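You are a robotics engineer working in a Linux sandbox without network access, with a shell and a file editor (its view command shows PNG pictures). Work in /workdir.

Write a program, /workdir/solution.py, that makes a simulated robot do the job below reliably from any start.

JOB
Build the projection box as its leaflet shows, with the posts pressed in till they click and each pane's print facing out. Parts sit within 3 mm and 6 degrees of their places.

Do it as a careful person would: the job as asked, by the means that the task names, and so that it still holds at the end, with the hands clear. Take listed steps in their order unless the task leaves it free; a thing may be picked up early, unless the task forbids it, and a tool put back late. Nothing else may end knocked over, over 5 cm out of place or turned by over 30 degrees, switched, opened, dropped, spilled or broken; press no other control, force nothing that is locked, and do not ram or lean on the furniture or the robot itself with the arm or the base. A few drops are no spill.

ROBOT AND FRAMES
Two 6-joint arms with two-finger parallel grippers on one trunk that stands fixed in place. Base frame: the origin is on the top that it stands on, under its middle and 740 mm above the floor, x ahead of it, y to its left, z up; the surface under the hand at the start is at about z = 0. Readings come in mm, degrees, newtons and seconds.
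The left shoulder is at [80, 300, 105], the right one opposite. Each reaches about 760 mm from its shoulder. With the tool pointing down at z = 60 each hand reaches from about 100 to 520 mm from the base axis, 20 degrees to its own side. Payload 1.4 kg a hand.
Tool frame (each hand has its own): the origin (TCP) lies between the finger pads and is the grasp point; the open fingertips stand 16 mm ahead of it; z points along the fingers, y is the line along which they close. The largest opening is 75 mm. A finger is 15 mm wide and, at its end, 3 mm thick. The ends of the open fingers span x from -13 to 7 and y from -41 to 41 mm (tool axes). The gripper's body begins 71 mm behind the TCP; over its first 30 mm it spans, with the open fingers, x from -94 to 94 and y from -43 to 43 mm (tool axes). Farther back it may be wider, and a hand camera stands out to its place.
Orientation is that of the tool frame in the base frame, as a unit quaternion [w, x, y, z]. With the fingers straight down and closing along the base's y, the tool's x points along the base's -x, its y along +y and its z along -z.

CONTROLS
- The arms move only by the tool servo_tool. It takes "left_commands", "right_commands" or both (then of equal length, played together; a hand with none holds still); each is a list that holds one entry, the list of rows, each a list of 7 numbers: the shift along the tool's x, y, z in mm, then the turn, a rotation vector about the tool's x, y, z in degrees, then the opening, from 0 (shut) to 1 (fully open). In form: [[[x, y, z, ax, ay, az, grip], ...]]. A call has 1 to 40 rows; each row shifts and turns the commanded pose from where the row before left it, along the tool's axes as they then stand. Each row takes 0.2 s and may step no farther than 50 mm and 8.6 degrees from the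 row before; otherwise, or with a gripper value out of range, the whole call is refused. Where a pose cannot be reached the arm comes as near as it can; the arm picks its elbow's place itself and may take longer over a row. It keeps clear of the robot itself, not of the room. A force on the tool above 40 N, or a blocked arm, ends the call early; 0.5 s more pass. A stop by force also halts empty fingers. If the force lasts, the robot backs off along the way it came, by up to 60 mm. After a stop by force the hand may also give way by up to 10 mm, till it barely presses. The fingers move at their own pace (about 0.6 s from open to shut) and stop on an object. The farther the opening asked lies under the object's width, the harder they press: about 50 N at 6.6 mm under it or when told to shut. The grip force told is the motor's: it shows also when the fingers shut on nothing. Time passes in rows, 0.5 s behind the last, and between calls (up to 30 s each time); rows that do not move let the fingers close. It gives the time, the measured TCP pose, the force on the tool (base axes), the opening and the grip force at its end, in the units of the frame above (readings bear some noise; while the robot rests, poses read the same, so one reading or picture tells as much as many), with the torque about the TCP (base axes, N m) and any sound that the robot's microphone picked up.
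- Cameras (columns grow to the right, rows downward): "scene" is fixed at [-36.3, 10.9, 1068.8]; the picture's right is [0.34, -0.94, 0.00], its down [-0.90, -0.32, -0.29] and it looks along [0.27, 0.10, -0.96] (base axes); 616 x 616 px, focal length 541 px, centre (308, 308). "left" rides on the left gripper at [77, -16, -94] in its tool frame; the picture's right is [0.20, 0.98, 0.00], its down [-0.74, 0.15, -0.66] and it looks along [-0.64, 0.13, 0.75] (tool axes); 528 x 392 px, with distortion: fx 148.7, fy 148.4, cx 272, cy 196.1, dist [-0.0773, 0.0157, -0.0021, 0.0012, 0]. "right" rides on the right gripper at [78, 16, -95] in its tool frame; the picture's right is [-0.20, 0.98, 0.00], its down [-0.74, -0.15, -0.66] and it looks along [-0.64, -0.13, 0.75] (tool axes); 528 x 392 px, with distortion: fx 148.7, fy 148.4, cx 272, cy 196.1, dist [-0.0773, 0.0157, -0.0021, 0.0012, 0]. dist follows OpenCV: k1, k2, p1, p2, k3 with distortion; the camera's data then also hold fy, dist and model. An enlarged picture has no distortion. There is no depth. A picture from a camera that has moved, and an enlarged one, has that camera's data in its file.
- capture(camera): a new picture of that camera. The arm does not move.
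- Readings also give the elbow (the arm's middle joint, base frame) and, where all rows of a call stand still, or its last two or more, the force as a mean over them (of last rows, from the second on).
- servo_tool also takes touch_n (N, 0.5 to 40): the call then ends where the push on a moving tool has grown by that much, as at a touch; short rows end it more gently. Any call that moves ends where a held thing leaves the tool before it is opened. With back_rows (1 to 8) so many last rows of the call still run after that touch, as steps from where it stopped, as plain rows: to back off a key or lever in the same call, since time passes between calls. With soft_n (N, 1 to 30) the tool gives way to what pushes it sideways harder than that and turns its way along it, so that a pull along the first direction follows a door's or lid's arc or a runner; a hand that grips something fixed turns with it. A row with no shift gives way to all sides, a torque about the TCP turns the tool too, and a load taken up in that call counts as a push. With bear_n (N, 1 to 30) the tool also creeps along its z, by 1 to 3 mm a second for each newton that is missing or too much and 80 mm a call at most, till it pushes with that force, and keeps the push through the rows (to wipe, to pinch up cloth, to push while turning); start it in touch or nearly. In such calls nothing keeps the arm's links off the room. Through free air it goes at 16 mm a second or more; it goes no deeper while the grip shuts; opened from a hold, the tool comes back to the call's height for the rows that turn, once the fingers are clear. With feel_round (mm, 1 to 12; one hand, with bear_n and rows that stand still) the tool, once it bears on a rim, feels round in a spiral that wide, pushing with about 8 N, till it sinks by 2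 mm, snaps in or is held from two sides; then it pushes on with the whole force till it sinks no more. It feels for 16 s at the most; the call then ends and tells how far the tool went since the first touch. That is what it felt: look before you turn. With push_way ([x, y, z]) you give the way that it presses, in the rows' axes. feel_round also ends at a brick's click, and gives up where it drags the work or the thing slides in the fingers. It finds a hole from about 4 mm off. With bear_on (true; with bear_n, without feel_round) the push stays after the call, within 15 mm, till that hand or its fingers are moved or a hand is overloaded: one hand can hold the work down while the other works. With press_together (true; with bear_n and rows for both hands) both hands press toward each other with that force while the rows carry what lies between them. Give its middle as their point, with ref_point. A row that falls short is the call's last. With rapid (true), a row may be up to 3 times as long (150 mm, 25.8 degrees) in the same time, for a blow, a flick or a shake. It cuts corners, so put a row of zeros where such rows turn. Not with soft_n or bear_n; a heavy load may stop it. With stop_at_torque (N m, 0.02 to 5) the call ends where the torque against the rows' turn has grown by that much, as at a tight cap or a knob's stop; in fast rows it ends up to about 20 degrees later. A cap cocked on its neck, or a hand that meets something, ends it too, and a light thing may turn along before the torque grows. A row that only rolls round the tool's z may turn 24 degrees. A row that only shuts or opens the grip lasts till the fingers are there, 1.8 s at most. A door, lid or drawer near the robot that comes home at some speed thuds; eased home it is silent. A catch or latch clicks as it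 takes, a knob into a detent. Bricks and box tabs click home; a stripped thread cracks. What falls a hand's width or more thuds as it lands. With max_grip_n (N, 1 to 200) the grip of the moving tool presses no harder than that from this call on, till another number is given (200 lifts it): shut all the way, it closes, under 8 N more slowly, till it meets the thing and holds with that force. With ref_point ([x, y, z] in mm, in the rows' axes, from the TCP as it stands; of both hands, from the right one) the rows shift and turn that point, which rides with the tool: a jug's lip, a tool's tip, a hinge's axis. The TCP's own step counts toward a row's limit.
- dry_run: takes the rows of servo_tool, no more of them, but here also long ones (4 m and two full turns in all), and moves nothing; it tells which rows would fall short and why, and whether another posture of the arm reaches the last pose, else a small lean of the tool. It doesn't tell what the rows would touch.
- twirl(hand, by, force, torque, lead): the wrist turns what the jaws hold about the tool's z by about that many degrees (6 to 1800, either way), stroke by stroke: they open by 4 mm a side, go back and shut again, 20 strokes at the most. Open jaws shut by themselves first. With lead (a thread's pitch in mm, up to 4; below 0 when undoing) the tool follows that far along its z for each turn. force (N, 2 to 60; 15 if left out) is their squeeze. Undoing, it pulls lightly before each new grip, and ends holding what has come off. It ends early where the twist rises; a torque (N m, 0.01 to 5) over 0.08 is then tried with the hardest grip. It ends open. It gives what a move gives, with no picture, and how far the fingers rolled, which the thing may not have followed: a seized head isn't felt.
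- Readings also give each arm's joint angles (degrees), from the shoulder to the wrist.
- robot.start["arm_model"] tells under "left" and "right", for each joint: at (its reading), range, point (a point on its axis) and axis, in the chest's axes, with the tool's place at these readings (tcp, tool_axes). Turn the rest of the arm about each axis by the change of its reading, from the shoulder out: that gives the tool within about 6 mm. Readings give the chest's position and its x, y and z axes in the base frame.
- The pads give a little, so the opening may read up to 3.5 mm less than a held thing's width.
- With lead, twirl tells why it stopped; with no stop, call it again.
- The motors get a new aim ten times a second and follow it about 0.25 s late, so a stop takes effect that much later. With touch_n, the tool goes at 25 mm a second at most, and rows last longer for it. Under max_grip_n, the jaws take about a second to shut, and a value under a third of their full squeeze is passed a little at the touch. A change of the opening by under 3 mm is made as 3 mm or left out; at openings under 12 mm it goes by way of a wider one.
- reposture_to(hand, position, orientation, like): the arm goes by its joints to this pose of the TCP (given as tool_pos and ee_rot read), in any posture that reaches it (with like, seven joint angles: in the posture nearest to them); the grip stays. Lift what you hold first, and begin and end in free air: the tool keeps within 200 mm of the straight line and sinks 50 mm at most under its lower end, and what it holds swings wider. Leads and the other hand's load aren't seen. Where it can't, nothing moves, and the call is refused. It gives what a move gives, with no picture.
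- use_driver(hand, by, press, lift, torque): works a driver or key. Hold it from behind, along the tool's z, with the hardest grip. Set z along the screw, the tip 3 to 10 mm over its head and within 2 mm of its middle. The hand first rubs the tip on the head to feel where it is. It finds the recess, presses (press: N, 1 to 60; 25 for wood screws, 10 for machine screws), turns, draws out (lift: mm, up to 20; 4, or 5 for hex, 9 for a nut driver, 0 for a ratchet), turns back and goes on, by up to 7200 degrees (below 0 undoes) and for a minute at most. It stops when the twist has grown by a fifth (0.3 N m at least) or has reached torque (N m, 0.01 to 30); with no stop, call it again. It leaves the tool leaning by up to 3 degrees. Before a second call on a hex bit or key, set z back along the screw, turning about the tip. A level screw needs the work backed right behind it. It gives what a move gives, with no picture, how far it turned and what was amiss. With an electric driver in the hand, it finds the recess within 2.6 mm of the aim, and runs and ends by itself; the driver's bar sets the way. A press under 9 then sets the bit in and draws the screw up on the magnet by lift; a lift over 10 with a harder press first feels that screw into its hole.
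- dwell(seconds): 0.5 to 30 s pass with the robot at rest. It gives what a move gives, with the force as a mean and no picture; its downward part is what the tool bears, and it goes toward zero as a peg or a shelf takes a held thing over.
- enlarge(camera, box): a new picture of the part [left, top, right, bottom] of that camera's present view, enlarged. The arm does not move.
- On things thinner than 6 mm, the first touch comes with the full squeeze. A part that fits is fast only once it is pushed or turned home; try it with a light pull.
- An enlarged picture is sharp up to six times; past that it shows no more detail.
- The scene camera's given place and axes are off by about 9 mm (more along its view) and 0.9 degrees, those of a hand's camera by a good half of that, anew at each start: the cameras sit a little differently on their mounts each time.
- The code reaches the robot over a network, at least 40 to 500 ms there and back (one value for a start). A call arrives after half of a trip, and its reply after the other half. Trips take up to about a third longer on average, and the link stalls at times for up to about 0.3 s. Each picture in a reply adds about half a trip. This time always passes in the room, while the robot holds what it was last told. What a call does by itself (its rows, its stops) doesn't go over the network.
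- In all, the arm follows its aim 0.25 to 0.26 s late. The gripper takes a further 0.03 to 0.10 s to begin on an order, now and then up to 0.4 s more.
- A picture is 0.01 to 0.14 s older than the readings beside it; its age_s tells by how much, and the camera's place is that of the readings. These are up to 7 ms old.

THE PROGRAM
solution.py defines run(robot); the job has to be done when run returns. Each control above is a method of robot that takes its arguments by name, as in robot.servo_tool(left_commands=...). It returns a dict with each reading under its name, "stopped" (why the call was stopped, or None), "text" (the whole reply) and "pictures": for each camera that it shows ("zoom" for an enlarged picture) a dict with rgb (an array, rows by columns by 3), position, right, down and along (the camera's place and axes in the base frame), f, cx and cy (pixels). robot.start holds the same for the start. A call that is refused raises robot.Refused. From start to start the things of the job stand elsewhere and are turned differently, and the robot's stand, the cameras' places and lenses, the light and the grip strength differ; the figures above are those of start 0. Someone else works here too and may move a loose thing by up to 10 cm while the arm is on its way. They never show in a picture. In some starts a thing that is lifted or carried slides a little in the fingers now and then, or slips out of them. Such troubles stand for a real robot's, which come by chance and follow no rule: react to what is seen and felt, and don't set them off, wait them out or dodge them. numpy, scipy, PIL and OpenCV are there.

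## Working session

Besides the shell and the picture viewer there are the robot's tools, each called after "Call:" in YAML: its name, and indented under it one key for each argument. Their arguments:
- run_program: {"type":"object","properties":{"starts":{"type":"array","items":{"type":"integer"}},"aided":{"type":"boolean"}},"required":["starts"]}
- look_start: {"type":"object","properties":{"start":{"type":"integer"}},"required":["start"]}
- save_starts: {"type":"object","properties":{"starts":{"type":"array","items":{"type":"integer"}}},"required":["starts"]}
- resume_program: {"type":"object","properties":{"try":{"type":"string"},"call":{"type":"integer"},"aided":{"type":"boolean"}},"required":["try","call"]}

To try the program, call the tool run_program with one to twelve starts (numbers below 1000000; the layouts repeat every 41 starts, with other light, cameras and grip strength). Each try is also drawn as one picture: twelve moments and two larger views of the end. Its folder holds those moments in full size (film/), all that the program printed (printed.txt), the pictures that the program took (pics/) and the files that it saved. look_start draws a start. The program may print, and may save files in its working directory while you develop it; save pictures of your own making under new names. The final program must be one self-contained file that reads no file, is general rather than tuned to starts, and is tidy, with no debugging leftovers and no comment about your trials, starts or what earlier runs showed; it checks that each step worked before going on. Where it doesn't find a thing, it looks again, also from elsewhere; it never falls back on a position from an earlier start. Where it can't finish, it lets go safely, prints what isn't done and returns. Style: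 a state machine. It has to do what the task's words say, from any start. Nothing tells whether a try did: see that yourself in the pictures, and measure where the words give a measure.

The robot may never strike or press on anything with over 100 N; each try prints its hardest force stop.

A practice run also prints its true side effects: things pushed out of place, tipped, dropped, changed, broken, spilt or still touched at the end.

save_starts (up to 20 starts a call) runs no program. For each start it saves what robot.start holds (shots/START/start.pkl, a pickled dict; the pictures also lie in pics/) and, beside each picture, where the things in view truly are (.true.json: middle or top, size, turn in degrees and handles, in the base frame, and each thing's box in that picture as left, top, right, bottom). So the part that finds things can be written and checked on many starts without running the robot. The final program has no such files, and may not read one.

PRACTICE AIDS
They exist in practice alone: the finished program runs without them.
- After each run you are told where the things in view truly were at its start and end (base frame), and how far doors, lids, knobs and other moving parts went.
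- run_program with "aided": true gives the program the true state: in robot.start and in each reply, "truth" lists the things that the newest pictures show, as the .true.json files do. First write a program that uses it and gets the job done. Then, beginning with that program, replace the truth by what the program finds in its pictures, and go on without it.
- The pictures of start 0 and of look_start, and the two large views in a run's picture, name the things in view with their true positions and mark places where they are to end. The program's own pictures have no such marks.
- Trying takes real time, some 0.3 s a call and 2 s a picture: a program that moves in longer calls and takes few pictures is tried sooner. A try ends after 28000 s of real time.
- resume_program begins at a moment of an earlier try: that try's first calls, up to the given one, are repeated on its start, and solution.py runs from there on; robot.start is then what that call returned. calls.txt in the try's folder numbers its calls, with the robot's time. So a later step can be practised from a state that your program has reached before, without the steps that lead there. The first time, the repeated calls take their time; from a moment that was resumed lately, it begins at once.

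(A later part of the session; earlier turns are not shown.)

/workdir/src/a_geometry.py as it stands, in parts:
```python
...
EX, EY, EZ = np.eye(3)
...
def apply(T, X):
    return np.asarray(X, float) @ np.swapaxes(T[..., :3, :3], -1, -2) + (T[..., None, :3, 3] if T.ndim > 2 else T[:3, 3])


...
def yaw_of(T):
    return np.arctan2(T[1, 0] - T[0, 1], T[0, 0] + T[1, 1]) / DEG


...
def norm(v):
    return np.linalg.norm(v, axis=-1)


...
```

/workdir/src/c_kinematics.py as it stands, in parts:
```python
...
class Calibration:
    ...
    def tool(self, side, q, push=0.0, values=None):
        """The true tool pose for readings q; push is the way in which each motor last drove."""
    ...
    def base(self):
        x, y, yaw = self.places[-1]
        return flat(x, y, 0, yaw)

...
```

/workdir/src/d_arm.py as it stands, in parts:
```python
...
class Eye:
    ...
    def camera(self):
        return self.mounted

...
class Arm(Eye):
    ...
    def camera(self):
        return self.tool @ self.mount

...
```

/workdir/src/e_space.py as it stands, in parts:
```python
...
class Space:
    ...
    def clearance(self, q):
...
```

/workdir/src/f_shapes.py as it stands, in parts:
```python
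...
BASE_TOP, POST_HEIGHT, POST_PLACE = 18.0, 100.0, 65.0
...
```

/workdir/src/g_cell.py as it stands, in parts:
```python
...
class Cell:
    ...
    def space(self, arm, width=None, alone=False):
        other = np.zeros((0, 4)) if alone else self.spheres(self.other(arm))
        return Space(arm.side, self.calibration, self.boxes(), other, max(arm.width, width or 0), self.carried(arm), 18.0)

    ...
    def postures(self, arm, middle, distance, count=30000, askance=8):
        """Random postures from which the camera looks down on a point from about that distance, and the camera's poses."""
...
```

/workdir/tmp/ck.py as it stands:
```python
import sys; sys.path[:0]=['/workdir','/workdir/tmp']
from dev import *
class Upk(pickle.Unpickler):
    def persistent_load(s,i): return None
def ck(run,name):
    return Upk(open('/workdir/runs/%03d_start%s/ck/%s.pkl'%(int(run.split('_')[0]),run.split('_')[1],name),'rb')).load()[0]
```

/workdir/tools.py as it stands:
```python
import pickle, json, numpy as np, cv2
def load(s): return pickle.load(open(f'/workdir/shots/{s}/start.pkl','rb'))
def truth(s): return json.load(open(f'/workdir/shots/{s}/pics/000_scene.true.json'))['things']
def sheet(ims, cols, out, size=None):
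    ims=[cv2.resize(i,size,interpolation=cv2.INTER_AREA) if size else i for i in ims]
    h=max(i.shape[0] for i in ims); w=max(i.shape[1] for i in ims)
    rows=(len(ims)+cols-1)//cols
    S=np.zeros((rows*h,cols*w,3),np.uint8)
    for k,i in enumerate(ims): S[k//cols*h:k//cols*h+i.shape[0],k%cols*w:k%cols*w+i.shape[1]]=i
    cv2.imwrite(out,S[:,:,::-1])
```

```bash
cd /workdir && cat src/g_cell.py
```

```text
# ----------------------------------------------------------------------------- what stands where

PARK = {1: np.array([-25.0, -35, 95, 60, 90, 0]), -1: np.array([-3.0, -35, 95, 60, 90, 0])}
NOOKS = np.array([(out, 0, up, 0, 0, 0) for up in (0, -50) for out in (0, -25, -50)], float)
IN_HAND, SLID, PIVOTED = spread(3, 0.8, 3, 0.8, 3, 0.8), spread(10, 1, 10, 1, 14, 1), spread(6, 1, 6, 1, 8, 1)
PIVOTS = pose(R=about(1, np.arange(-75, 76, 15)))
EFFORTS = (25, 700), (17, 1200), (11, 2000)
VIEW, FRAME = unit(np.array([0, -0.55, 1])), (1.9, 1.4)


class Lost(Trouble):
    """A thing is not where it was thought to be."""

    def __init__(self, thing):
        super().__init__("the " + thing.name + " is not where it was")
        self.thing = thing


class Thing:
    """A part. Loose, it lies at T with covariance cov, or is missing; mounted, it has a seat in the base's frame."""

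    def __init__(self, name, shape):
        self.name, self.shape = name, shape
        self.T = self.cov = self.seat = self.first_seen = self.last_seen = None
        self.handled, self.rack = False, Boxes()
        self.lift, self.grudges = LIFT, {side: np.zeros(len(shape.grasps)) for side in SIDES.values()}

    def shun(self, arm, k):
        """Makes a grasp that gave trouble, and those like it, dearer."""
        apart = twist(inv(self.shape.grasps[k]) @ self.shape.grasps)
        self.grudges[arm.side] += 2.5 * np.exp(-(norm(apart[:, :3]) / 25) ** 2 - (norm(apart[:, 3:]) / 25) ** 2)


class Seat:
    """A place on the base: the part's pose there, how deep it sinks in, the points that go in first, and the push it needs."""

    def __init__(self, name, T, depth, entries, forces=(6, 12), clicks=False):
        self.name, self.T, self.depth, self.entries = name, T, depth, np.array(entries, float)
        self.forces, self.clicks, self.thing = forces, clicks, None


class Cell:
    """The arms and the things round them."""

    def __init__(self, robot):
        self.robot, start = robot, robot.start
        self.calibration = Calibration({side: inv(read_pose(start, name)) @ camera_pose(start["pictures"][name])
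                                        for name, side in SIDES.items()})
        self.arms = [Arm(robot, name, self.calibration) for name in SIDES]
        self.scene = Eye(robot, "scene")
        # How far a degree's error in the fixed camera's mounting shifts things over the worktop.
        sight = self.scene.camera[:3, 3] - (330, 150, 0)
        self.slack = DEG * sight @ sight / max(sight[2], 1)
        self.base, self.leaflet, post = Thing("base", base_shape()), Thing("leaflet", leaflet_shape()), post_shape()
        self.things = [self.leaflet, self.base, Thing("block", block_shape()), Thing("boss", boss_shape()), Thing("top", top_shape()),
                       Thing("blue pane", front_shape()), Thing("green pane", side_shape()),
                       *(Thing("post", post) for _ in CORNERS)]
        self.base.seat = np.eye(4)
        self.stand = Boxes.spanning((-60, -55, 0), (55, 55, 800))
        for y in (-300, 300):
            self.stand += Boxes.spanning((10, y - 110, 0), (110, y + 110, 22), (10, y - 50, 0), (110, y + 50, 70))

    def other(self, arm):
        return self.arms[arm is self.arms[0]]

    def place_of(self, thing):
        for arm in self.arms:
            if arm.load is thing:
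                return arm.tool @ arm.hold
        if thing.seat is None:
            return thing.T
        return None if self.base.T is None else self.calibration.base() @ thing.seat

    def trusts(self, eye, thing):
        """A fixed camera that is far off or low places things badly; for the base a rough place will do."""
        return eye is not self.scene or self.slack < (70 if thing is self.base else 35)

    def missing(self):
        return [thing for thing in self.things if self.place_of(thing) is None and (thing.seat is None or thing is self.base)]

    def lose(self, thing):
        if self.place_of(thing) is not None:
            thing.last_seen = self.place_of(thing)
        thing.T = None
        for arm in self.arms:
            arm.load = None if arm.load is thing else arm.load

    def standing(self, skip):
        held = [arm.load for arm in self.arms]
        places = [(thing, self.place_of(thing)) for thing in self.things if thing not in held and thing not in skip]
        return [(thing, T) for thing, T in places if T is not None]

    def twins(self, things):
        """The places of the other loose parts of the same kinds."""
        names = {thing.name for thing in things}
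        return np.reshape([T[:3, 3] for twin, T in self.standing(things) if twin.seat is None and twin.name in names], (-1, 3))

    def fence(self):
        """The arms keep to the area that the kit was laid out in, and above all that has not been found."""
        ys = [thing.first_seen[1, 3] for thing in self.things if thing.first_seen is not None] + [-220, 430]
        rear = 460 if self.leaflet.T is None else self.leaflet.T[0, 3]
        boxes = Boxes.spanning((rear + 180, -1200, 0), (1200, 1200, 900), (-500, -1200, 0), (1200, min(ys) - 180, 900),
                               (-500, max(ys) + 220, 0), (1200, 1200, 900))
        for thing in self.missing():
            begun = thing is self.base and len(self.calibration.places)
            height = 135 if begun else apply(thing.shape.rests[0][0], thing.shape.corners)[:, 2].max()
            boxes += Boxes.spanning((rear if thing is self.leaflet else 130, -1200, -500), (1200, 1200, height + 8))
        return boxes

    def boxes(self, skip=()):
        return sum((thing.shape.solid.at(T) for thing, T in self.standing(skip)), self.stand + self.fence())

    def racks(self):
        """The racks that parts have been taken from; they are low enough to be in the way of fingertips only."""
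        return sum((thing.rack for thing in self.things), Boxes())

    def carried(self, arm):
        return np.zeros((0, 4)) if arm.load is None else placed(arm.load.shape.spheres, arm.hold)

    def spheres(self, arm, q=None, width=None, loaded=True):
        """An arm's spheres in a posture; its links are counted thicker, so that the other arm keeps off them."""
        q = arm.q if q is None else q
        hand = np.r_[hand_spheres(arm.side, arm.width if width is None else width), self.carried(arm)[:None if loaded else 0]]
        return np.concatenate([link_spheres(arm.side, q) + THICKER, placed(hand, self.calibration.tool(arm.side, q))], -2)

    def space(self, arm, width=None, alone=False):
        other = np.zeros((0, 4)) if alone else self.spheres(self.other(arm))
        return Space(arm.side, self.calibration, self.boxes(), other, max(arm.width, width or 0), self.carried(arm), 18.0)

    def parts_of(self, thing):
        return [part for part in self.things if part.seat is not None] if thing is self.base else [thing]

    def model_of(self, thing):
        """A thing's edges; those of the base come with all that is mounted on it."""
        if thing is not self.base:
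            return thing.shape.model
        model = Model()
        for part in self.parts_of(thing):
            model.join(part.shape.model, part.seat)
        return model

    def body(self, eye, scale=0.8):
        """The robot as boxes, without the camera that looks."""
        return sum((cubes(self.spheres(arm, loaded=False)[:-2 if arm is eye else None], scale) for arm in self.arms), self.stand)

    def screens(self, eye, skip):
        """All that can hide something from a camera, in that camera's frame."""
        shown = [thing for thing in self.things if thing not in skip and self.place_of(thing) is not None]
        return sum((thing.shape.model.screen(self.place_of(thing)) for thing in shown), self.body(eye)).at(inv(eye.camera))

    # ------------------------------------------------------------------------- moving about

    def go(self, arm, q, opening=None, efforts=((25, 500),)):
        """Takes an arm to a posture, clear of everything; tells whether there was a way."""
        space = self.space(arm, opening)
        for margin, tries in efforts if space.clearance(q) > 0 else ():
            path = Router(space, arm.q, q, margin).route(tries)
            if path is not None:
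                arm.opening = arm.opening if opening is None else opening
                arm.swing(path, (0.8 if arm.load else 1.0) * min(margin / 22, 1))
                return True
        return False

    def travel(self, arm, q, opening=None, other_stays=False):
        """Takes an arm to a posture; the other arm makes room if it has to and may."""
        if room(q) < 0.5:
            raise Trouble("a pose is out of reach")
        other, goal = self.other(arm), self.spheres(arm, q)
        if (other_stays or gap_between(goal, self.spheres(other)) > 25) and self.go(arm, q, opening):
            return
        if not other_stays:
            self.park(other, goal)
        if not self.go(arm, q, opening, EFFORTS):
            raise Trouble("no free way for the " + arm.name + " arm")

    def nook(self, arm, avoid=None):
        """The first of an arm's parking postures that keeps well clear of some spheres, or else the best one."""
        if avoid is None:
            return PARK[arm.side]
        q = PARK[arm.side] + NOOKS
        gaps = np.minimum(gap_between(self.spheres(arm, q), avoid), 2.5 * self.space(arm, alone=True).clearance(q))
        return q[np.minimum(gaps, 70).argmax()]

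    def park(self, arm, avoid=None):
        """Takes an arm out of the way; if the other one bars its way, that goes first."""
        other, goal = self.other(arm), self.nook(arm, avoid)
        if abs(arm.q - goal).max() > 4 and not self.go(arm, goal, None, EFFORTS[:2]):
            self.go(other, self.nook(other, self.spheres(arm, goal)), None, EFFORTS)
            self.go(arm, goal, None, EFFORTS)

    def postures(self, arm, middle, distance, count=30000, askance=8):
        """Random postures from which the camera looks down on a point from about that distance, and the camera's poses."""
        slope = np.arcsin(RANDOM.uniform(0.15, 1, count)) / DEG
        toward = about(2, RANDOM.uniform(0, 360, count)) @ about(1, 90 + slope)
        R = toward @ about(2, RANDOM.uniform(0, 360, count)) @ rot(RANDOM.normal(size=(count, 3)) * askance) @ rot(np.cross(VIEW, EZ) / DEG)
        eyes = middle - toward[..., 2] * distance * np.exp(RANDOM.normal(size=(count, 1)) * 0.25)
        q = inverse(arm.side, pose(eyes, R) @ inv(arm.mount)) - self.calibration.values[arm.side][:6]
        q = q[(room(q) > 6) & (q[:, 0] > -100) & (q[:, 0] < 125)]
        return q, self.calibration.tool(arm.side, q) @ arm.mount

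    def viewpoint(self, arm, points, distance, dislike=lambda rays: 0.0, skip=(), avoid=np.zeros((0, 4)), near=None):
        """A free posture from which the camera has these points in plain view.
        Where room is short, it is farther off, or has them away from the picture's middle."""
        middle, space = points.mean(0), self.space(arm)
        space.other = np.r_[space.other, avoid]
        for farther, margin, count, askance in ((1.0, 26, 30000, 8), (1.3, 22, 30000, 8), (1.6, 16, 30000, 8), (1.3, 18, 200000, 30)):
            q, C = self.postures(arm, middle, distance * farther, count, askance)
            seen = apply(inv(C), middle[None])[:, 0]
            costs = dislike(unit(middle - C[:, :3, 3])) + abs(np.log(norm(seen) / distance)) * 2.5
            costs += np.maximum(np.arccos(unit(seen) @ VIEW) / DEG - 14, 0) / 12
            costs += norm((q - arm.q) * Router.WEIGHTS) / 1200 if near is None else norm((q - near) * Router.WEIGHTS) / 350
            order = np.zeros(0, int)
            for some in np.array_split(np.argsort(costs), len(q) // 400 + 1):
                if len(order) < 250 and len(some):
                    costs[some] += tightness(space.clearance(q[some]), margin, 14)
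                    order = np.r_[order, some[np.isfinite(costs[some])]]
            if len(order) > 8:
                break
        if not len(order):
            raise Trouble("no place to look from")
        order = order[np.argsort(costs[order])[:60]]
        screens = sum((thing.shape.model.screen(T) for thing, T in self.standing(skip)),
                      self.stand + cubes(self.spheres(self.other(arm), loaded=False)))
        hand = np.r_[hand_spheres(arm.side, arm.width)[:-2], self.carried(arm) + (0, 0, 0, 8)]
        for k in order:
            own = cubes(placed(hand, C[k] @ inv(arm.mount)))
            seen = apply(inv(C[k]), points)
            hidden = (screens + own).hit(C[k, :3, 3], points, 0.0, 0.97) | (abs(seen[:, :2]) > seen[:, 2:] * FRAME).any(1)
            costs[k] += 4 * hidden.mean() + screens.hit(C[k, :3, 3], points, 1.03, 3.0).mean()
        return q[order[costs[order].argmin()]]

    # ------------------------------------------------------------------------- measuring

    def sight(self, arm, thing, T, cov):
        """Measures a thing that is expected at T with that covariance, and notes its place."""
        shape, X, screens, loose = thing.shape, inv(arm.camera) @ T, self.screens(arm, [thing]), self.other(arm).load is not thing
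        two_ways = loose and shape.may_be_reversed(T)
        corners = np.r_[shape.corners, apply(shape.reversal, shape.corners)] if two_ways else shape.corners
        screens += shape.rack(T, arm.camera) if loose else Boxes()
        picture = arm.shoot(apply(X, corners), 10 + 2 * cov[:3, :3].trace() ** 0.5 * arm.lens["f"] / norm(X[:3, 3]))
        found = fit(shape.model, [picture], [X], cov, screens, tries=2500)
        if two_ways:
            other = fit(shape.model, [picture], [found.X @ shape.reversal], carry(cov, inv(shape.reversal)) / 4, screens)
            found = other if other.evidence > 1.05 * found.evidence else found
        if found.share < 0.5 or found.count < 25:
            raise Lost(thing)
        thing.T, thing.cov = shape.levelled(arm.camera @ found.X) if loose else arm.camera @ found.X, found.error()
        return found

    def read_print(self, arm, thing):
        """Turns a pane's pose round if its lettering is on the other face. Tells whether the place for it was in plain view."""
        X, lettering = inv(arm.camera) @ thing.T, thing.shape.lettering
        front = -unit(inv(X)[:3, 3] - lettering[0, 0])[1]
        points = apply(X, lettering.reshape(-1, 3) * (1, np.sign(front), 1))
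        if abs(front) < 0.3 or self.screens(arm, [thing]).hit(np.zeros(3), points, 0.0, 0.98).any():
            return False
        picture = arm.shoot(points, 8)
        red = picture.read(picture.project(points).reshape(len(lettering), -1, 2), 0.7)[..., 0]
        if (abs(red[:, 3:] - red[:, :-3]).mean() > 0.13) != (front > 0):
            thing.T, thing.cov = thing.T @ flat(0, 0, 0, 180), carry(thing.cov, flat(0, 0, 0, 180))
        return True

    def doubt(self, arm, thing):
        """How unsure a thing's place is, seen from an arm's present posture."""
        shaken = carry(arm.doubt(), inv(self.place_of(thing)) @ arm.camera)
        return thing.cov + shaken + carry(spread(2.5, 1.0), pose(thing.shape.middle))

    def in_hand(self, arm, pictures=None):
        """Measures how the held part sits in the fingers, in which it may have slid or pivoted; gives the covariance."""
        thing, X = arm.load, inv(arm.mount) @ arm.hold
        cov, screens = carry(IN_HAND, inv(arm.hold)), self.screens(arm, [thing])
        pictures = pictures or [arm.shoot(apply(X, thing.shape.corners), 12)]
        found = fit(thing.shape.model, pictures, [X], cov, screens, tries=2500)
        if found.score < 0.7 and in_view(thing.shape.model, pictures[0], X, screens) > 0.4:
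            wider = [arm.shoot(apply(X, thing.shape.corners), 30)]
            slid = fit(thing.shape.model, wider, [X], carry(SLID, inv(arm.hold)), screens, 8, 5000)
            found = slid if slid.score > found.score + 0.08 else found
            if found.score < 0.65:
                pivoted = fit(thing.shape.model, wider, inv(arm.mount) @ PIVOTS @ arm.hold, carry(PIVOTED, inv(arm.hold)), screens, 6, 2000)
                found = pivoted if pivoted.score > max(found.score + 0.15, 0.62) else found
        if found.score < 0.5:
            return cov
        arm.hold = arm.mount @ found.X
        return found.error()

    def base_in(self, arm, pictures, looseness=1.0):
        """The fit of the base, with all that is mounted on it, in an arm's pictures."""
        X = inv(arm.camera) @ self.calibration.base()
        cov = carry(arm.doubt(), inv(X)) + spread(2, 2, 0.3, 0.1, 0.1, 0.8) * looseness ** 2
        found = fit(self.model_of(self.base), pictures, [X], cov, self.screens(arm, self.parts_of(self.base)), tries=2000)
        if found.share < 0.55 or found.count < 100:
            raise Lost(self.base)
        return found

    def pictures_of(self, arm, thing, Z, seat, close):
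        """The base and a part at Z in one picture; if close, a second one of where the two meet."""
        X = inv(arm.camera) @ self.calibration.base()
        pictures = [arm.shoot(apply(X, np.r_[self.base.shape.corners, apply(Z, thing.shape.corners)]), 8)]
        if close:
            entries = apply(raised(seat.T, seat.depth), seat.entries)
            pictures.append(arm.shoot(apply(X, (entries[:, None] + 24 * np.r_[np.eye(3), -np.eye(3)]).reshape(-1, 3)), 0))
        return pictures

    def over_base(self, arm, thing, Z, cov, seat, close=True):
        """Measures a part that is expected at Z in the base's frame."""
        pictures = self.pictures_of(arm, thing, Z, seat, close)
        base = self.base_in(arm, pictures)
        X = base.X @ Z
        found = fit(thing.shape.model, pictures, [X], cov, self.screens(arm, [thing]), tries=2500)
        if found.share < 0.5 or found.count < 25:
            raise Lost(thing)
        return inv(base.X) @ found.X, found.error() + carry(3 * base.cov, inv(Z))
```

```bash
cd /workdir && cat > tmp/d1.py <<'EOF'
from ck import *
job=ck('59_1075','73_calibrate'); cell=job.cell
print('scene',cell.scene.camera[:3,3],cell.slack)
print('base',cell.calibration.base()[:3,3],yaw_of(cell.calibration.base()))
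for t in cell.things: print(t.name, None if t.T is None else t.T[:3,3].round())
for arm in cell.arms: print(arm.name,arm.q.round(),arm.tool[:3,3].round())
def test(arm):
    middle = apply(cell.calibration.base(), BASE_TOP * EZ)
    q, C = cell.postures(arm, middle, 280, 12000)
    eye = C[:, :3, 3] - middle
    n0=len(q)
    q = q[(eye[:, 2] > 0.55 * norm(eye)) & (norm(eye) > 190) & (norm(eye) < 400)][:200]
    gaps = cell.space(arm).clearance(q)
    alone=cell.space(arm,alone=True).clearance(q)
    print(arm.name,n0,len(q),np.sort(gaps)[::-1][:8].round(),'alone',np.sort(alone)[::-1][:8].round())
for arm in cell.arms:
    for _ in range(3): test(arm)
EOF
cd tmp && python d1.py; cat ../dev.py | head -60
```

```text
scene [-131.5   19.9 1074. ] 22.48101504400865
base [ 231.75 -201.49    0.  ] -162.2457325629969
leaflet [ 469. -176.    0.]
base [ 232. -201.   -5.]
block None
boss None
top [377. 156.  10.]
blue pane None
green pane None
post None
post None
post None
post None
left [-25. -35.  95.  60.  90.   0.] [277. 398. 332.]
right [49.  1. 75. 80. 87. 93.] [252.  -6. 267.]
left 1839 200 [16. -0. -1. -5. -6. -6. -6. -9.] alone [53. 49. 49. 46. 45. 39. 35. 30.]
left 1729 200 [ -3.  -9. -11. -11. -12. -12. -12. -12.] alone [73. 54. 54. 53. 49. 49. 48. 44.]
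left 1782 200 [ -2.  -7.  -8.  -9. -10. -11. -12. -13.] alone [80. 74. 65. 58. 51. 44. 41. 39.]
right 944 200 [31. 23. 13. 13.  4.  4.  4.  3.] alone [31. 23. 13. 13.  4.  4.  4.  3.]
right 974 200 [17. 14. 13. 12. 12. 10.  8.  8.] alone [17. 14. 13. 12. 12. 10.  8.  8.]
right 920 200 [28. 11. 11.  9.  9.  9.  7.  3.] alone [28. 11. 11.  9.  9.  9.  7.  3.]
import glob, pickle, json, time, sys, os
for _f in sorted(glob.glob('/workdir/src/*.py')): exec(compile(open(_f).read(),_f,'exec'))
from tools import sheet, load, truth
np.set_printoptions(precision=2,suppress=True,linewidth=170)
def campose(p):
    u,_,v=np.linalg.svd(np.array([p['right'],p['down'],p['along']],float).T); return pose(p['position'],u@v)
def overlay(pic,items,scale=2,blockers=None):
    im=cv2.resize(pic.rgb,None,fx=scale,fy=scale,interpolation=cv2.INTER_CUBIC)
    for model,X in items:
        e=Edges(model.visible(inv(X)[:3,3],blockers and blockers.at(inv(X))),pic,X,4.0)
        if not len(e.P): continue
        pl,st=e.peaks(2.5); ok=((abs(pl)<1.3)&(st>.3)).any(1)
        for u,o in zip(e.uv,ok):
            cv2.circle(im,tuple(int(v*16) for v in (u+.5)*scale-.5),int(9*scale),(0,255,0) if o else (255,0,255),-1,cv2.LINE_AA,4)
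    return im
```

View /workdir/runs/059_start1075/pics/000_scene.png

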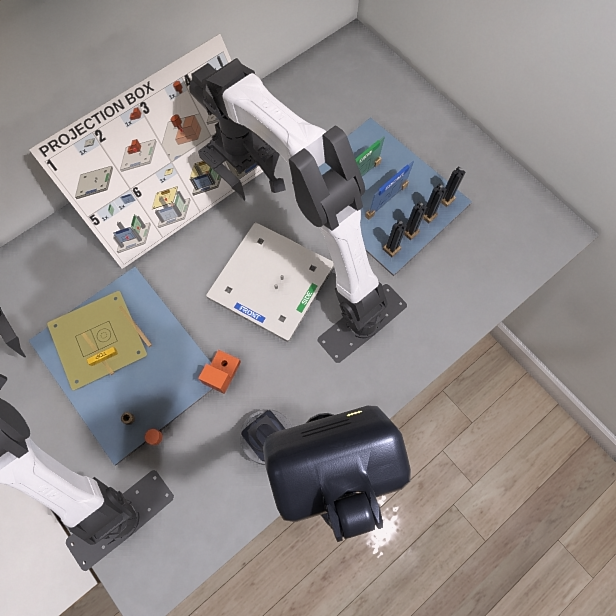

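```bash
cd /workdir && sed -n 1,140p src/b_vision.py
```

```text
# ----------------------------------------------------------------------------- pictures and edge models

# An edge's kind: weights on log red, green and blue that come out near 1 for "inside less outside".
DARK, BRIGHT, ORANGE, GREEN, BLUE, YELLOW, PALE_GREEN, PALE_BLUE, PALE_YELLOW, CREASE, STROKE = range(11)
GREY = np.ones(3) / 3
EDGE_WEIGHTS = np.array([-GREY / 0.25, GREY / 0.15, [3.3, -2.0, -1.3], [-3.3, 4.0, -0.7], [-3.3, 0, 3.3], [1.7, 1.7, -3.4],
                         [-6, 9, -3], [-8, 0, 8], [3.5, 3.5, -7], GREY / 0.10, GREY / 0.15], np.float32)
GAMMA = 1.5
RANDOM = np.random.default_rng(0)


class Picture:
    """A picture without lens distortion."""

    def __init__(self, data):
        self.f = np.array([data["f"], data.get("fy", data["f"])], float)
        self.centre = np.array([data["cx"], data["cy"]]) - 0.5
        self.rgb = np.ascontiguousarray(data["rgb"])
        if data.get("dist") is not None:
            K = np.array([[self.f[0], 0, self.centre[0]], [0, self.f[1], self.centre[1]], [0, 0, 1]])
            self.rgb = cv2.undistort(self.rgb, K, np.array(data["dist"], float))
        self.size = np.array(self.rgb.shape[1::-1])
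        self.blurred = {}

    def log(self, sigma):
        if sigma not in self.blurred:
            self.blurred[sigma] = np.log(cv2.GaussianBlur(self.rgb.astype(np.float32), (0, 0), sigma) + 18)
        return self.blurred[sigma]

    def tint(self, kind):
        """How much each pixel has of a colour, from 0 to 1."""
        r, g, b = np.moveaxis(self.log(0.8), -1, 0)
        grey, yellow = (r + g + b) / 3, np.minimum(r, g) - b
        return np.clip({ORANGE: (r - g - 0.25) / 0.3, BLUE: (b - np.maximum(r, g) - 0.16) / 0.25,
                        GREEN: (g - np.maximum(r, b) - 0.12) / 0.25, YELLOW: (yellow - 0.45) / 0.4,
                        PALE_YELLOW: (yellow - 0.1 - 2 * np.maximum(r - g - 0.1, 0)) / 0.2,
                        DARK: (np.percentile(grey, 65) - grey - 0.55) / 0.5,
                        BRIGHT: (grey - np.median(grey) + 0.1 - 2 * np.maximum(b - r - 0.1, 0)) / 0.3}[kind], 0, 1)

    def uncovered(self, boxes):
        """1 where a pixel's ray passes all these boxes of the camera's frame, else 0."""
        mask = np.ones(self.rgb.shape[:2], np.uint8)
        for corners in boxes.corners().reshape(-1, 8, 3):
            if corners[:, 2].min() > 1:
                cv2.fillConvexPoly(mask, cv2.convexHull(np.clip(self.project(corners), -9999, 9999).astype(np.int32)), 0)
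        return mask

    def project(self, X):
        return self.centre + self.f * X[..., :2] / np.maximum(X[..., 2:], 1)

    def rays(self, uv):
        uv = np.asarray(uv, float)
        return unit(np.concatenate([(uv - self.centre) / self.f, np.ones(uv.shape[:-1] + (1,))], -1))

    def holds(self, uv, margin):
        return ((uv > margin) & (uv < self.size - 1 - margin)).all(-1)

    def read(self, uv, sigma):
        grid = uv.astype(np.float32).reshape(-1, uv.shape[-2], 2)
        return cv2.remap(self.log(sigma), grid, None, cv2.INTER_LINEAR, borderMode=cv2.BORDER_REPLICATE).reshape(uv.shape[:-1] + (3,))


class Model:
    """The edges by which a thing is recognised, as points a millimetre apart, and the solids that hide them.
    Tinted sheets hide only the edges of other things."""

    def __init__(self):
        self.rows = np.zeros((0, 17))
        self.opaque, self.tinted = Boxes(), Boxes()
        self.rounds = []

    @staticmethod
    def _rows(P, tangent, inward, faces, kind, crease):
        return np.column_stack([P] + [np.broadcast_to(v, P.shape) for v in (tangent, inward, *faces)]
                               + [np.full(len(P), kind), np.full(len(P), crease)])

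    @staticmethod
    def _line(a, b, inward, faces, kind, crease):
        a, b = np.array(a, float), np.array(b, float)
        n = max(int(norm(b - a)), 2)
        return Model._rows(a + (np.arange(1, n) / n)[:, None] * (b - a), unit(b - a), inward, faces, kind, crease)

    def line(self, a, b, inward, kind, face=(0, 0, 0)):
        """A mark on a face; one without a face shows from both sides."""
        self.rows = np.r_[self.rows, self._line(a, b, inward, (face, face), kind, kind)]

    def outline(self, corners, kind, face=(0, 0, 0), trim=0.0):
        corners = np.array(corners, float)
        for a, b in zip(corners, np.roll(corners, -1, 0)):
            along = unit(b - a)
            inward = corners.mean(0) - a
            self.line(a + trim * along, b - trim * along, unit(inward - inward @ along * along), kind, face)

    def rectangle(self, x, y, z, kind, face=(0, 0, 0), trim=0.0):
        self.outline([(x[0], y[0], z), (x[1], y[0], z), (x[1], y[1], z), (x[0], y[1], z)], kind, face, trim)

    def circle(self, centre, radius, kind, face=(0, 0, 0), wall=0, crease=None):
        """A circle round z; with a wall, the rim of a cylinder; a negative wall puts the inside outside."""
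        angle = np.linspace(0, 2 * np.pi, int(2 * np.pi * radius), endpoint=False)
        out = np.column_stack([np.cos(angle), np.sin(angle), 0 * angle])
        inward = -out - face if wall > 0 else out if wall < 0 else -out
        rows = self._rows(centre + radius * out, np.cross(EZ, out), inward, (face, out if wall > 0 else face),
                          kind, kind if crease is None else crease)
        self.rows = np.r_[self.rows, rows]

    def edge(self, a, b, faces, kind, crease=CREASE):
        """A solid's edge between two faces: of that kind against the background, a crease where both faces show."""
        self.rows = np.r_[self.rows, self._line(a, b, -np.add(*faces), faces, kind, crease)]

    def box(self, lo, hi, kind, crease=CREASE, skip=lambda a, b: False, opaque=True):
        ends = np.array([lo, hi], float)
        for axis, i, j in itertools.product(range(3), (0, 1), (0, 1)):
            u, v = (axis + 1) % 3, (axis + 2) % 3
            a, b = ends.copy()
            a[u] = b[u] = ends[i, u]
            a[v] = b[v] = ends[j, v]
            if not skip(a, b):
                self.edge(a, b, ((2 * i - 1) * np.eye(3)[u], (2 * j - 1) * np.eye(3)[v]), kind, crease)
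        if opaque:
            self.opaque += Boxes.spanning(lo, hi)

    def cylinder(self, x, y, z, radius, kind):
        """The wall of a cylinder along z."""
        self.rounds.append((np.array([x, y, 0.0]), z, radius, kind))
        half = (radius * np.cos(np.pi / 8), radius * np.sin(np.pi / 8), (z[1] - z[0]) / 2)
        self.opaque += Boxes([flat(x, y, np.mean(z), a) for a in (0, 45, 90, 135)], [half] * 4)

    def join(self, other, T):
        """Adds another model that stands upright at T."""
        turned = (other.rows[:, 3:15].reshape(-1, 4, 3) @ T[:3, :3].T).reshape(-1, 12)
        self.rows = np.r_[self.rows, np.column_stack([apply(T, other.rows[:, :3]), turned, other.rows[:, 15:]])]
        self.rounds += [(apply(T, centre), *rest) for centre, *rest in other.rounds]
        self.opaque += other.screen(T)

    def screen(self, T):
        return (self.opaque + self.tinted).at(T)

    def visible(self, eye, blockers=None):
```

```bash
cd /workdir && cat src/f_shapes.py; cat tools.py; cat tmp/findtest.py; ls shots | tr '\n' ' '
```

```text
# ----------------------------------------------------------------------------- the kit's parts

BASE_TOP, POST_HEIGHT, POST_PLACE = 18.0, 100.0, 65.0
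APPROACH, RELEASE = 26.0, 14.0
LIFT, RISE, STAND_OFF = 45.0, 22.0, 10.0
CORNERS = list(itertools.product((-1, 1), repeat=2))
IN_RACK = spread(5, 5, 1.5, 2, 2, 5)


class Shape:
    """A kind of part: its edges, its solids, its coloured spots, the turns that leave it the same, and the ways to rest and to hold it."""

    def __init__(self, model, solid, marks, turns=1, face=(0, 0, 0)):
        self.model, self.solid, self.face = model, solid, np.array(face, float)
        self.marks = [(kind, np.array(points, float).reshape(-1, 3)) for kind, points in marks]
        self.rests, self.usual, self.unrest = [], None, spread(4.5, 4.5, 4.5, 4, 4, 6)
        self.socket, self.tumble, self.reversal, self.lettering = Boxes(), 0.04, None, None
        self.turns, self.round = pose(R=about(2, np.arange(turns) * 360 / turns)), turns >= 12
        self.corners = solid.corners()
        self.middle = (self.corners.min(0) + self.corners.max(0)) / 2
        skin = solid.skin(18)
        self.spheres = np.column_stack([skin, np.full(len(skin), 1.0)])
        self.grasps = np.zeros((0, 4, 4))
        self.widths, self.costs, self.ways, self.rises, self.bearings = np.zeros((5, 0))

    def rest(self, tip=(0, 0, 0), yaws=range(0, 360, 15), height=4.0):
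        """Adds the poses of the part when tipped by that turn, with its lowest point at that height."""
        T = pose(R=rot(tip))
        self.rests.append(pose(R=about(2, yaws)) @ raised(T, height - apply(T, self.corners)[:, 2].min()))

    def lean(self, *tips):
        """Adds to the usual ways to rest those that only a fall brings about."""
        self.usual = len(self.rests)
        for tip in tips:
            self.rest(tip)

    def rest_like(self, T):
        return max((rests[0] for rests in self.rests), key=lambda R: R[2, 2] * T[2, 2] + norm(R[2, :2]) * norm(T[2, :2])
                   if len(self.turns) > 1 else R[2, :3] @ T[2, :3])

    def grounded(self, T, eye):
        """The pose T slid along the line of sight till the part is as high as it rests."""
        middle = apply(T, self.middle)
        return moved(T, (middle - eye) * (apply(self.rest_like(T), self.middle)[2] - middle[2]) / (middle[2] - eye[2]))

    def levelled(self, T):
        """The pose of a lying round part, spun so that one of its grasps closes level."""
        lies = self.round and abs(T[2, 2]) < 0.7
        return T @ pose(R=about(2, lies * np.arctan2(-T[2, 1], -T[2, 0]) / DEG))

    def may_be_reversed(self, T):
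        """Whether the part could also rest end for end in much the same outline."""
        return self.reversal is not None and abs(self.rest_like(T @ self.reversal)[2, 2] + T[2, 2]) < 0.5

    def racked(self, T):
        return len(self.socket.frames) > 0 and tilt_of(T) < 10

    def rack(self, T, C):
        """What hides the part at T from a camera at C while it stands in its rack, in the camera's frame."""
        return self.socket.at(inv(C) @ T) if self.racked(T) else Boxes()

    def leeway(self, T):
        """The covariance of a pose that is known only roughly, but for how the part rests."""
        return carry(IN_RACK if self.racked(T) else self.unrest, pose(self.middle))

    def clearance(self, G, width):
        hand = np.r_[hand_spheres(1, width), hand_spheres(-1, width)[-3:]]
        return gap_to(self.solid, placed(hand, G))

    def exit(self, poses, ways, width):
        """How far an open hand has to go through these poses to be well clear of the part; NaN if it would brush it."""
        away = np.minimum(*(self.clearance(poses, w) for w in (0, width + RELEASE))) > 12
        last = away.argmax() if away.any() else len(ways) - 1
        return ways[last] if self.clearance(poses[:last + 1], width + RELEASE).min() > 1 else np.nan

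    def add_grasps(self, grasps, *figures):
        """Each grasp has a width, a cost, the way along the fingers by which the hand comes to it,
        the rise by which it leaves a mounted part, and the force with which the fingertips bear down as they shut."""
        self.grasps = np.r_[self.grasps, grasps]
        table = [self.widths, self.costs, self.ways, self.rises, self.bearings]
        self.widths, self.costs, self.ways, self.rises, self.bearings = np.c_[table, np.tile(figures, (len(grasps), 1)).T]

    def pinch(self, points, across, along, pitches, width, cost, turns=(0,), leeway=10, depth=3):
        """Adds grasps that close across an axis at these points, with the fingers pitched about it."""
        backs, ways = np.arange(0, leeway + 1, 2.0), np.arange(5, 81, 5.0)
        for point, pitch, flip in itertools.product(points, pitches, (1, -1)):
            y = flip * np.array(across, float)
            z = rot(np.multiply(across, pitch)) @ along
            R = np.column_stack([np.cross(y, z), y, z])
            options = pose(point - R @ (-3, 0, depth) - backs[:, None] * z, R)
            clear = self.clearance(options, width + 4) > 1.5
            G = options[clear.argmax()]
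            way, rise = self.exit(G @ backed(ways), ways, width), self.exit(moved(G, ways[:, None] * EZ), ways, width)
            if clear.any() and way > 0:
                self.add_grasps(pose(R=about(2, turns)) @ G, width, cost + 0.05 * backs[clear.argmax()], max(way, 30),
                                rise if cost < 1 else np.nan, 0.0)

    def scrape(self, points, across, along, pitches, width, cost):
        """Adds grasps at a low ledge, toward which the fingertips slide over the face that these points lie in."""
        for point, pitch, y in itertools.product(points, pitches, (across, -across)):
            R = np.column_stack([np.cross(y, along), y, along]) @ about(1, pitch)
            self.add_grasps([pose(point - R @ (-3 - 7 * np.sign(pitch), 0, 16), R)], width, cost, 30, np.nan, 4.0)


def backed(way):
    return pose(-np.asarray(way, float)[..., None] * EZ)


def base_model():
    model = Model()
    model.rectangle((-99.9, 99.9), (-99.9, 99.9), BASE_TOP - 0.1, BRIGHT, EZ, 5)
    for x, y in np.array(CORNERS) * POST_PLACE:
        model.rectangle((x - 6.35, x + 6.35), (y - 6.35, y + 6.35), BASE_TOP, DARK, EZ)
    model.rectangle((80, 94), (-35, 35), BASE_TOP + 0.6, GREEN, EZ)
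    model.rectangle((-35, 35), (-94, -80), BASE_TOP + 0.6, BLUE, EZ)
    for y in (-12, 12):
        model.cylinder(20, y, (19, 29), 3.6, DARK)
        model.circle((20, y, 29), 3.6, DARK, EZ, 1, -1)
    return model


def spots(xs, ys, zs):
    return list(itertools.product(xs, ys, zs))


def leaflet_shape():
    def on_sheet(across, down):
        return 155 * (1 - down / 295), 210 - across, 266 - 251 * down / 295

    model = Model()
    model.outline([on_sheet(*corner) for corner in ((0, 0), (420, 0), (420, 295), (0, 295))], BRIGHT)
    solid = Boxes([pose((86, 0, 130), about(1, 31.7))], [(20, 215, 152)]) + Boxes.spanning((60, -215, 0), (185, 215, 100))
    shape = Shape(model, solid, [(ORANGE, on_sheet(*spot)) for spot in ((197, 43), (296, 42), (160, 93), (261, 93), (361, 233))])
    shape.rests, shape.unrest = [pose(R=about(2, np.arange(-45, 46, 3.0)))], spread(7, 7, 7, 0.8, 1.2, 2.5)
    return shape


def base_shape():
    along = (0, -30, -15, 15, 30)
    shape = Shape(base_model(), Boxes.spanning((-100, -100, 0), (100, 100, BASE_TOP), (16, -16, BASE_TOP), (24, 16, 30)),
                  [(BLUE, spots(along, (-83, -91), [BASE_TOP])), (GREEN, spots((83, 91), along, [BASE_TOP])),
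                   (BRIGHT, spots((-45, -88, 45), (-45, 45, 88), [BASE_TOP]))])
    shape.rest(yaws=range(0, 360, 5), height=0.0)
    shape.unrest = spread(6, 6, 6, 1, 1, 4)
    return shape


def block_shape():
    model = Model()
    profile = np.array([(-36, 0, 0), (36, 0, 0), (36, 0, 54), (4, 0, 54), (4, 0, 22), (-36, 0, 22)], float)
    faces = [-EZ, EX, EZ, -EX, EZ, -EX]
    for k, (a, b) in enumerate(zip(profile, np.roll(profile, -1, 0))):
        for s in (-1, 1):
            model.edge(a + 24 * s * EY, b + 24 * s * EY, (faces[k], s * EY), ORANGE)
        model.edge(a - 24 * EY, a + 24 * EY, (faces[k - 1], faces[k]), ORANGE if k != 4 else -1)
    model.circle((-16, 0, 22), 6.25, DARK, EZ)
    model.opaque = Boxes.spanning((-36, -24, 0), (36, 24, 22), (4, -24, 0), (36, 24, 54))
    shape = Shape(model, model.opaque, [(ORANGE, [(12, 0, 18)] + spots((-30, 30), (-18, 18), (5, 17)) + spots((10, 30), (-18, 18), [48]))])
    for tip in ((0, 0, 0), (90, 0, 0), (-90, 0, 0), (180, 0, 0), (0, 90, 0), (0, -90, 0), (0, -141, 0)):
        shape.rest(tip, range(0, 360, 20))
    shape.unrest = spread(5, 7)
    shape.pinch([(20, 0, 39)], EY, -EZ, range(-165, 181, 15), 48, 0.0)
    shape.pinch([(20, 0, 41)], EX, -EZ, range(-105, 106, 15), 32, 0.2)
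    shape.pinch([(20, 0, 13), (-20, 0, 11)], EY, -EZ, range(-150, 181, 30), 48, 1.0)
    shape.pinch([(20, 0, 27)], EZ, -EX, range(-120, 121, 30), 54, 1.0)
    return shape


def boss_shape():
    model = Model()
    model.cylinder(0, 0, (0, 21), 14, ORANGE)
    model.circle((0, 0, 21.5), 13.5, ORANGE, EZ, 1, CREASE)
    model.circle((0, 0, 0), 14, ORANGE, -EZ, 1, CREASE)
    model.cylinder(0, 0, (-16.8, 0), 6, ORANGE)
    model.circle((0, 0, -16.8), 6, ORANGE, -EZ, 1, CREASE)
    model.circle((0, 0, -18), 4.8, ORANGE, -EZ, 1, CREASE)
    solid = Boxes([flat(0, 0, 11, a) for a in (0, 60, 120)] + [flat(0, 0, -9, 0)], [(12.2, 7, 11)] * 3 + [(4.5, 4.5, 9)])
    shape, turns = Shape(model, solid, [(ORANGE, [(0, 0, 11), (0, 0, -10)] + spots((-7, 7), (-7, 7), (4, 18)))], 12), np.arange(0, 180, 30)
    shape.rest(yaws=[0])
    shape.rest((180, 0, 0), [0])
    shape.rest((0, 90, 0), range(0, 360, 20))
    shape.reversal = pose((0, 0, 21.5), about(0, 180))
    shape.pinch([(0, 0, 19)], EY, -EZ, range(-60, 61, 15), 28, 0.0, turns)
    shape.pinch([(0, 0, 11)], EY, -EZ, [s * a for a in (75, 90, 105) for s in (-1, 1)], 28, 0.2, turns, depth=7.5)
    shape.pinch([(0, 0, 5)], EY, -EZ, range(120, 241, 15), 28, 0.2, turns)
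    shape.pinch([(0, 0, -13)], EY, EZ, range(-60, 61, 30), 12, 0.6, turns)
    shape.pinch([(0, 0, 18)], EY, -EZ, (-90, 90), 28, 1.5, np.arange(0, 180, 15), depth=10)
    shape.pinch([(0, 0, 2)], EZ, EX, range(0, 360, 30), 40, 1.5, depth=7.5)
    return shape


def post_shape():
    model = Model()
    for x, y in CORNERS:
        lo, hi = np.sort([[1.9 * x, 1.9 * y, 0], [10 * x, 10 * y, POST_HEIGHT - 1.4]], 0)
        model.box(lo, hi, DARK, skip=lambda a, b: min(abs(a[0]), abs(a[1])) < 5 and a[2] != b[2], opaque=False)
    for R, side in itertools.product(about(2, (0, 90, 180, 270)), (-1, 1)):
        model.line(R @ (10, 1.9 * side, 1), R @ (10, 1.9 * side, POST_HEIGHT - 3), R @ (0, -side, 0), CREASE, R @ EX)
    model.opaque += Boxes.spanning((-10, -10, 0), (10, 10, POST_HEIGHT - 1.4))
    model.box((-6, -6, -10.8), (6, 6, 0), DARK, skip=lambda a, b: a[2] == b[2] == 0)
    model.cylinder(0, 0, (POST_HEIGHT, 110.5), 3, CREASE)
    model.circle((0, 0, 112), 1.5, CREASE, EZ)
    model.circle((0, 0, 110.5), 3, CREASE, EZ)
    shape = Shape(model, Boxes.spanning((-10, -10, 0), (10, 10, POST_HEIGHT), (-3, -3, -12), (3, 3, 112)),
                  [(DARK, [(0, 0, 50)] + spots((-5, 5), (-5, 5), (8, 35, 65, 92)))], 4)
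    shape.rest(yaws=range(0, 90, 18), height=8.0)
    shape.rest((0, 90, 0), range(0, 360, 12))
    shape.socket, shape.tumble = Boxes.spanning((-13, -13, -13), (13, 13, -0.3)), 0.15
    shape.reversal = pose((0, 0, POST_HEIGHT - 1.4), about(0, 180))
    shape.pinch([(0, 0, 85)], EY, -EZ, range(-130, 131, 10), 20, 0.0, (0, 90))
    shape.pinch([(0, 0, 50), (0, 0, 15)], EY, EX, [a + b for a in range(-45, 46, 15) for b in (0, 180)], 20, 0.8, (0, 90))
    return shape


def pane_shape(solid_kind, sheet_kind, *strokes):
    """A pane with its print, given as runs of (x, z) points, on the face toward -y."""
    model = Model()
    sheet = (-59.5, -1.5, 0), (59.5, 1.5, 97.3)
    model.box(*sheet, sheet_kind, -1, opaque=False)
    model.box((-44, -3.5, 80), (44, 3.5, 98), solid_kind, -1)
    model.tinted = Boxes.spanning(*sheet)
    for stroke in strokes:
        for (x0, z0), (x1, z1) in zip(stroke, stroke[1:]):
            model.line((x0, -1.8, z0 - 0.3), (x1, -1.8, z1 - 0.3), EX if x0 == x1 else EZ, STROKE, -EY)
    shape = Shape(model, model.tinted + model.opaque, [(solid_kind, spots((0, -35, -18, 18, 35), [0], (96, 85)))], face=EY)
    shape.socket, shape.tumble = Boxes.spanning((-65, -7, 0), (-40, 7, 20), (40, -7, 0), (65, 7, 20)), 0.22
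    shape.rest(yaws=range(-174, 0, 12), height=8.0)
    shape.lettering = np.array([spots(np.arange(-18, 19), [-3.5], [z]) for z in (86, 88, 90, 92)], float)
    for side in (-1, 1):
        shape.rest((90 * side, 0, 0), height=2.0)
        shape.scrape(spots(range(-36, 37, 6), [1.5 * side], [89]), EZ, -side * EY, [0], 18, 1.5)
        shape.scrape(spots((-12, 0, 12), [1.5 * side], [89]), EZ, -side * EY, (-20, 20), 18, 4.0)
    shape.lean((53, 0, 0), (-53, 0, 0))
    shape.pinch([(0, 0, 90)], EY, -EZ, range(-80, 81, 5), 7, 0.0)
    shape.pinch([(-28, 0, 90), (28, 0, 90)], EY, -EZ, range(-100, 101, 10), 7, 0.3)
    shape.pinch([(x, 0, z) for x in (-47, 47) for z in (15, 60)], EY, -EZ, range(-150, 181, 30), 3, 1.0, leeway=0)
    return shape


def front_shape():
    return pane_shape(BLUE, PALE_BLUE, [(-36, 2), (-36, 22), (4, 22), (4, 54), (36, 54), (36, 2)],
                      [(-30, 22), (-30, 44), (-2, 44), (-2, 22)])


def side_shape():
    return pane_shape(GREEN, PALE_GREEN, [(-24, 2), (-24, 54), (24, 54), (24, 2)])


def top_shape():
    model = Model()
    model.rectangle((-79, 79), (-79, 79), 1.5, PALE_YELLOW, trim=4)
    for x, y in np.array(CORNERS) * POST_PLACE:
        model.circle((x, y, 1.5), 3.35, PALE_YELLOW, wall=-1)
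    model.box((-28, 40, 3), (28, 50, 21.5), YELLOW)
    model.rectangle((-36, 36), (-24, 24), 3, STROKE, EZ)
    model.line((4, -24, 3), (4, 24, 3), EX, STROKE, EZ)
    model.circle((-16, 0, 3), 14, STROKE, EZ)
    model.tinted = Boxes.spanning((-79, -79, 0), (79, 79, 3))
    shape = Shape(model, model.tinted + model.opaque,
                  [(YELLOW, spots((0, -22, -11, 11, 22), [45], (18, 10))), (PALE_YELLOW, spots((0, -70, 70), (0, -70, 70), [2]))], face=EZ)
    shape.rest(yaws=range(0, 360, 10), height=10.0)
    shape.lean((45, 0, 0), (-45, 0, 0), (0, 45, 0), (0, -45, 0), (171, 0, 0))
    shape.unrest = spread(4, 4, 7, 4, 4, 5)
    shape.pinch([(0, 45, 17)], EY, -EZ, range(-70, 71, 10), 10, 0.0)
    shape.pinch([(0, 45, 17)], EX, -EZ, range(-70, 71, 10), 56, 0.4)
    edges = [(65, 0), (-65, 0), (0, -65), (40, 65), (-40, 65), (65, -40), (-65, -40)]
    shape.pinch([(x, y, 1.5) for x, y in edges], EZ, EX, range(0, 360, 30), 3, 1.0, leeway=0)
    return shape
import pickle, json, numpy as np, cv2
def load(s): return pickle.load(open(f'/workdir/shots/{s}/start.pkl','rb'))
def truth(s): return json.load(open(f'/workdir/shots/{s}/pics/000_scene.true.json'))['things']
def sheet(ims, cols, out, size=None):
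    ims=[cv2.resize(i,size,interpolation=cv2.INTER_AREA) if size else i for i in ims]
    h=max(i.shape[0] for i in ims); w=max(i.shape[1] for i in ims)
    rows=(len(ims)+cols-1)//cols
    S=np.zeros((rows*h,cols*w,3),np.uint8)
    for k,i in enumerate(ims): S[k//cols*h:k//cols*h+i.shape[0],k%cols*w:k%cols*w+i.shape[1]]=i
    cv2.imwrite(out,S[:,:,::-1])
import sys; sys.path[:0]=['/workdir','/workdir/tmp']
import dev
from dev import *
from plantest import alltruth, NAMES
NAMES['leaflet']='projection box leaflet'
class Fake:
    def __init__(s,k): s.start=load(k)
    def capture(s,camera): return s.start
    def enlarge(s,camera,box):
        p=dict(s.start['pictures'][camera]); l,t,r,b=box; k=min(616/(r-l),2.5); n=int(k*(r-l)),int(k*(b-t)); k=n[0]/(r-l)
        p.update(rgb=cv2.resize(p['rgb'][t:b,l:r],n,interpolation=cv2.INTER_CUBIC),f=p['f']*k,cx=(p['cx']-l)*k,cy=(p['cy']-t)*k)
        return dict(pictures=dict(zoom=p))
def report(cell,th):
    line=''
    for t in cell.things:
        c=[u for u in th if u['name']==NAMES[t.name]]
        if t.T is None: line+=' %s:--'%t.name[:3]; continue
        if not c: line+=' %s:??'%t.name[:3]; continue
        m=apply(t.T,t.shape.middle); u=min(c,key=lambda u:norm(m-u['centre'])); per={'post':90,'boss':1}.get(t.name,360)
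        dy=wrap(yaw_of(t.T)-u['yaw']-(90 if t.name=='leaflet' else 0),per); dt=tilt_of(t.T)-u['tilt']; d=norm((m-u['centre'])[:2])
        bad=d>40 or abs(dy)>12 or abs(dt)>20
        line+=' %s:%s'%(t.name[:3],'%.2f'%t.share+('!(%d,%d,%d)'%(d,dy,dt) if bad else ''))
    return line
_spot=dev.spot
def spot2(cell,eye,picture,thing):
    f=_spot(cell,eye,picture,thing); thing.share=f and f.score; return f
dev.spot=spot2
if __name__=='__main__':
  for s in map(int,sys.argv[1:]):
    cell=Cell(Fake(s)); t0=time.time(); look_for(cell,cell.scene,cell.missing()); print('%2d'%s,report(cell,alltruth(s)),'%ds'%(time.time()-t0),flush=True)
0 1 10 11 119 12 13 14 15 16 160 17 18 19 2 20 201 21 22 23 24 25 26 27 28 29 3 30 31 32 33 34 35 36 37 38 39 4 40 41 42 43 44 45 5 6 7 78 8 82 83 9 
```

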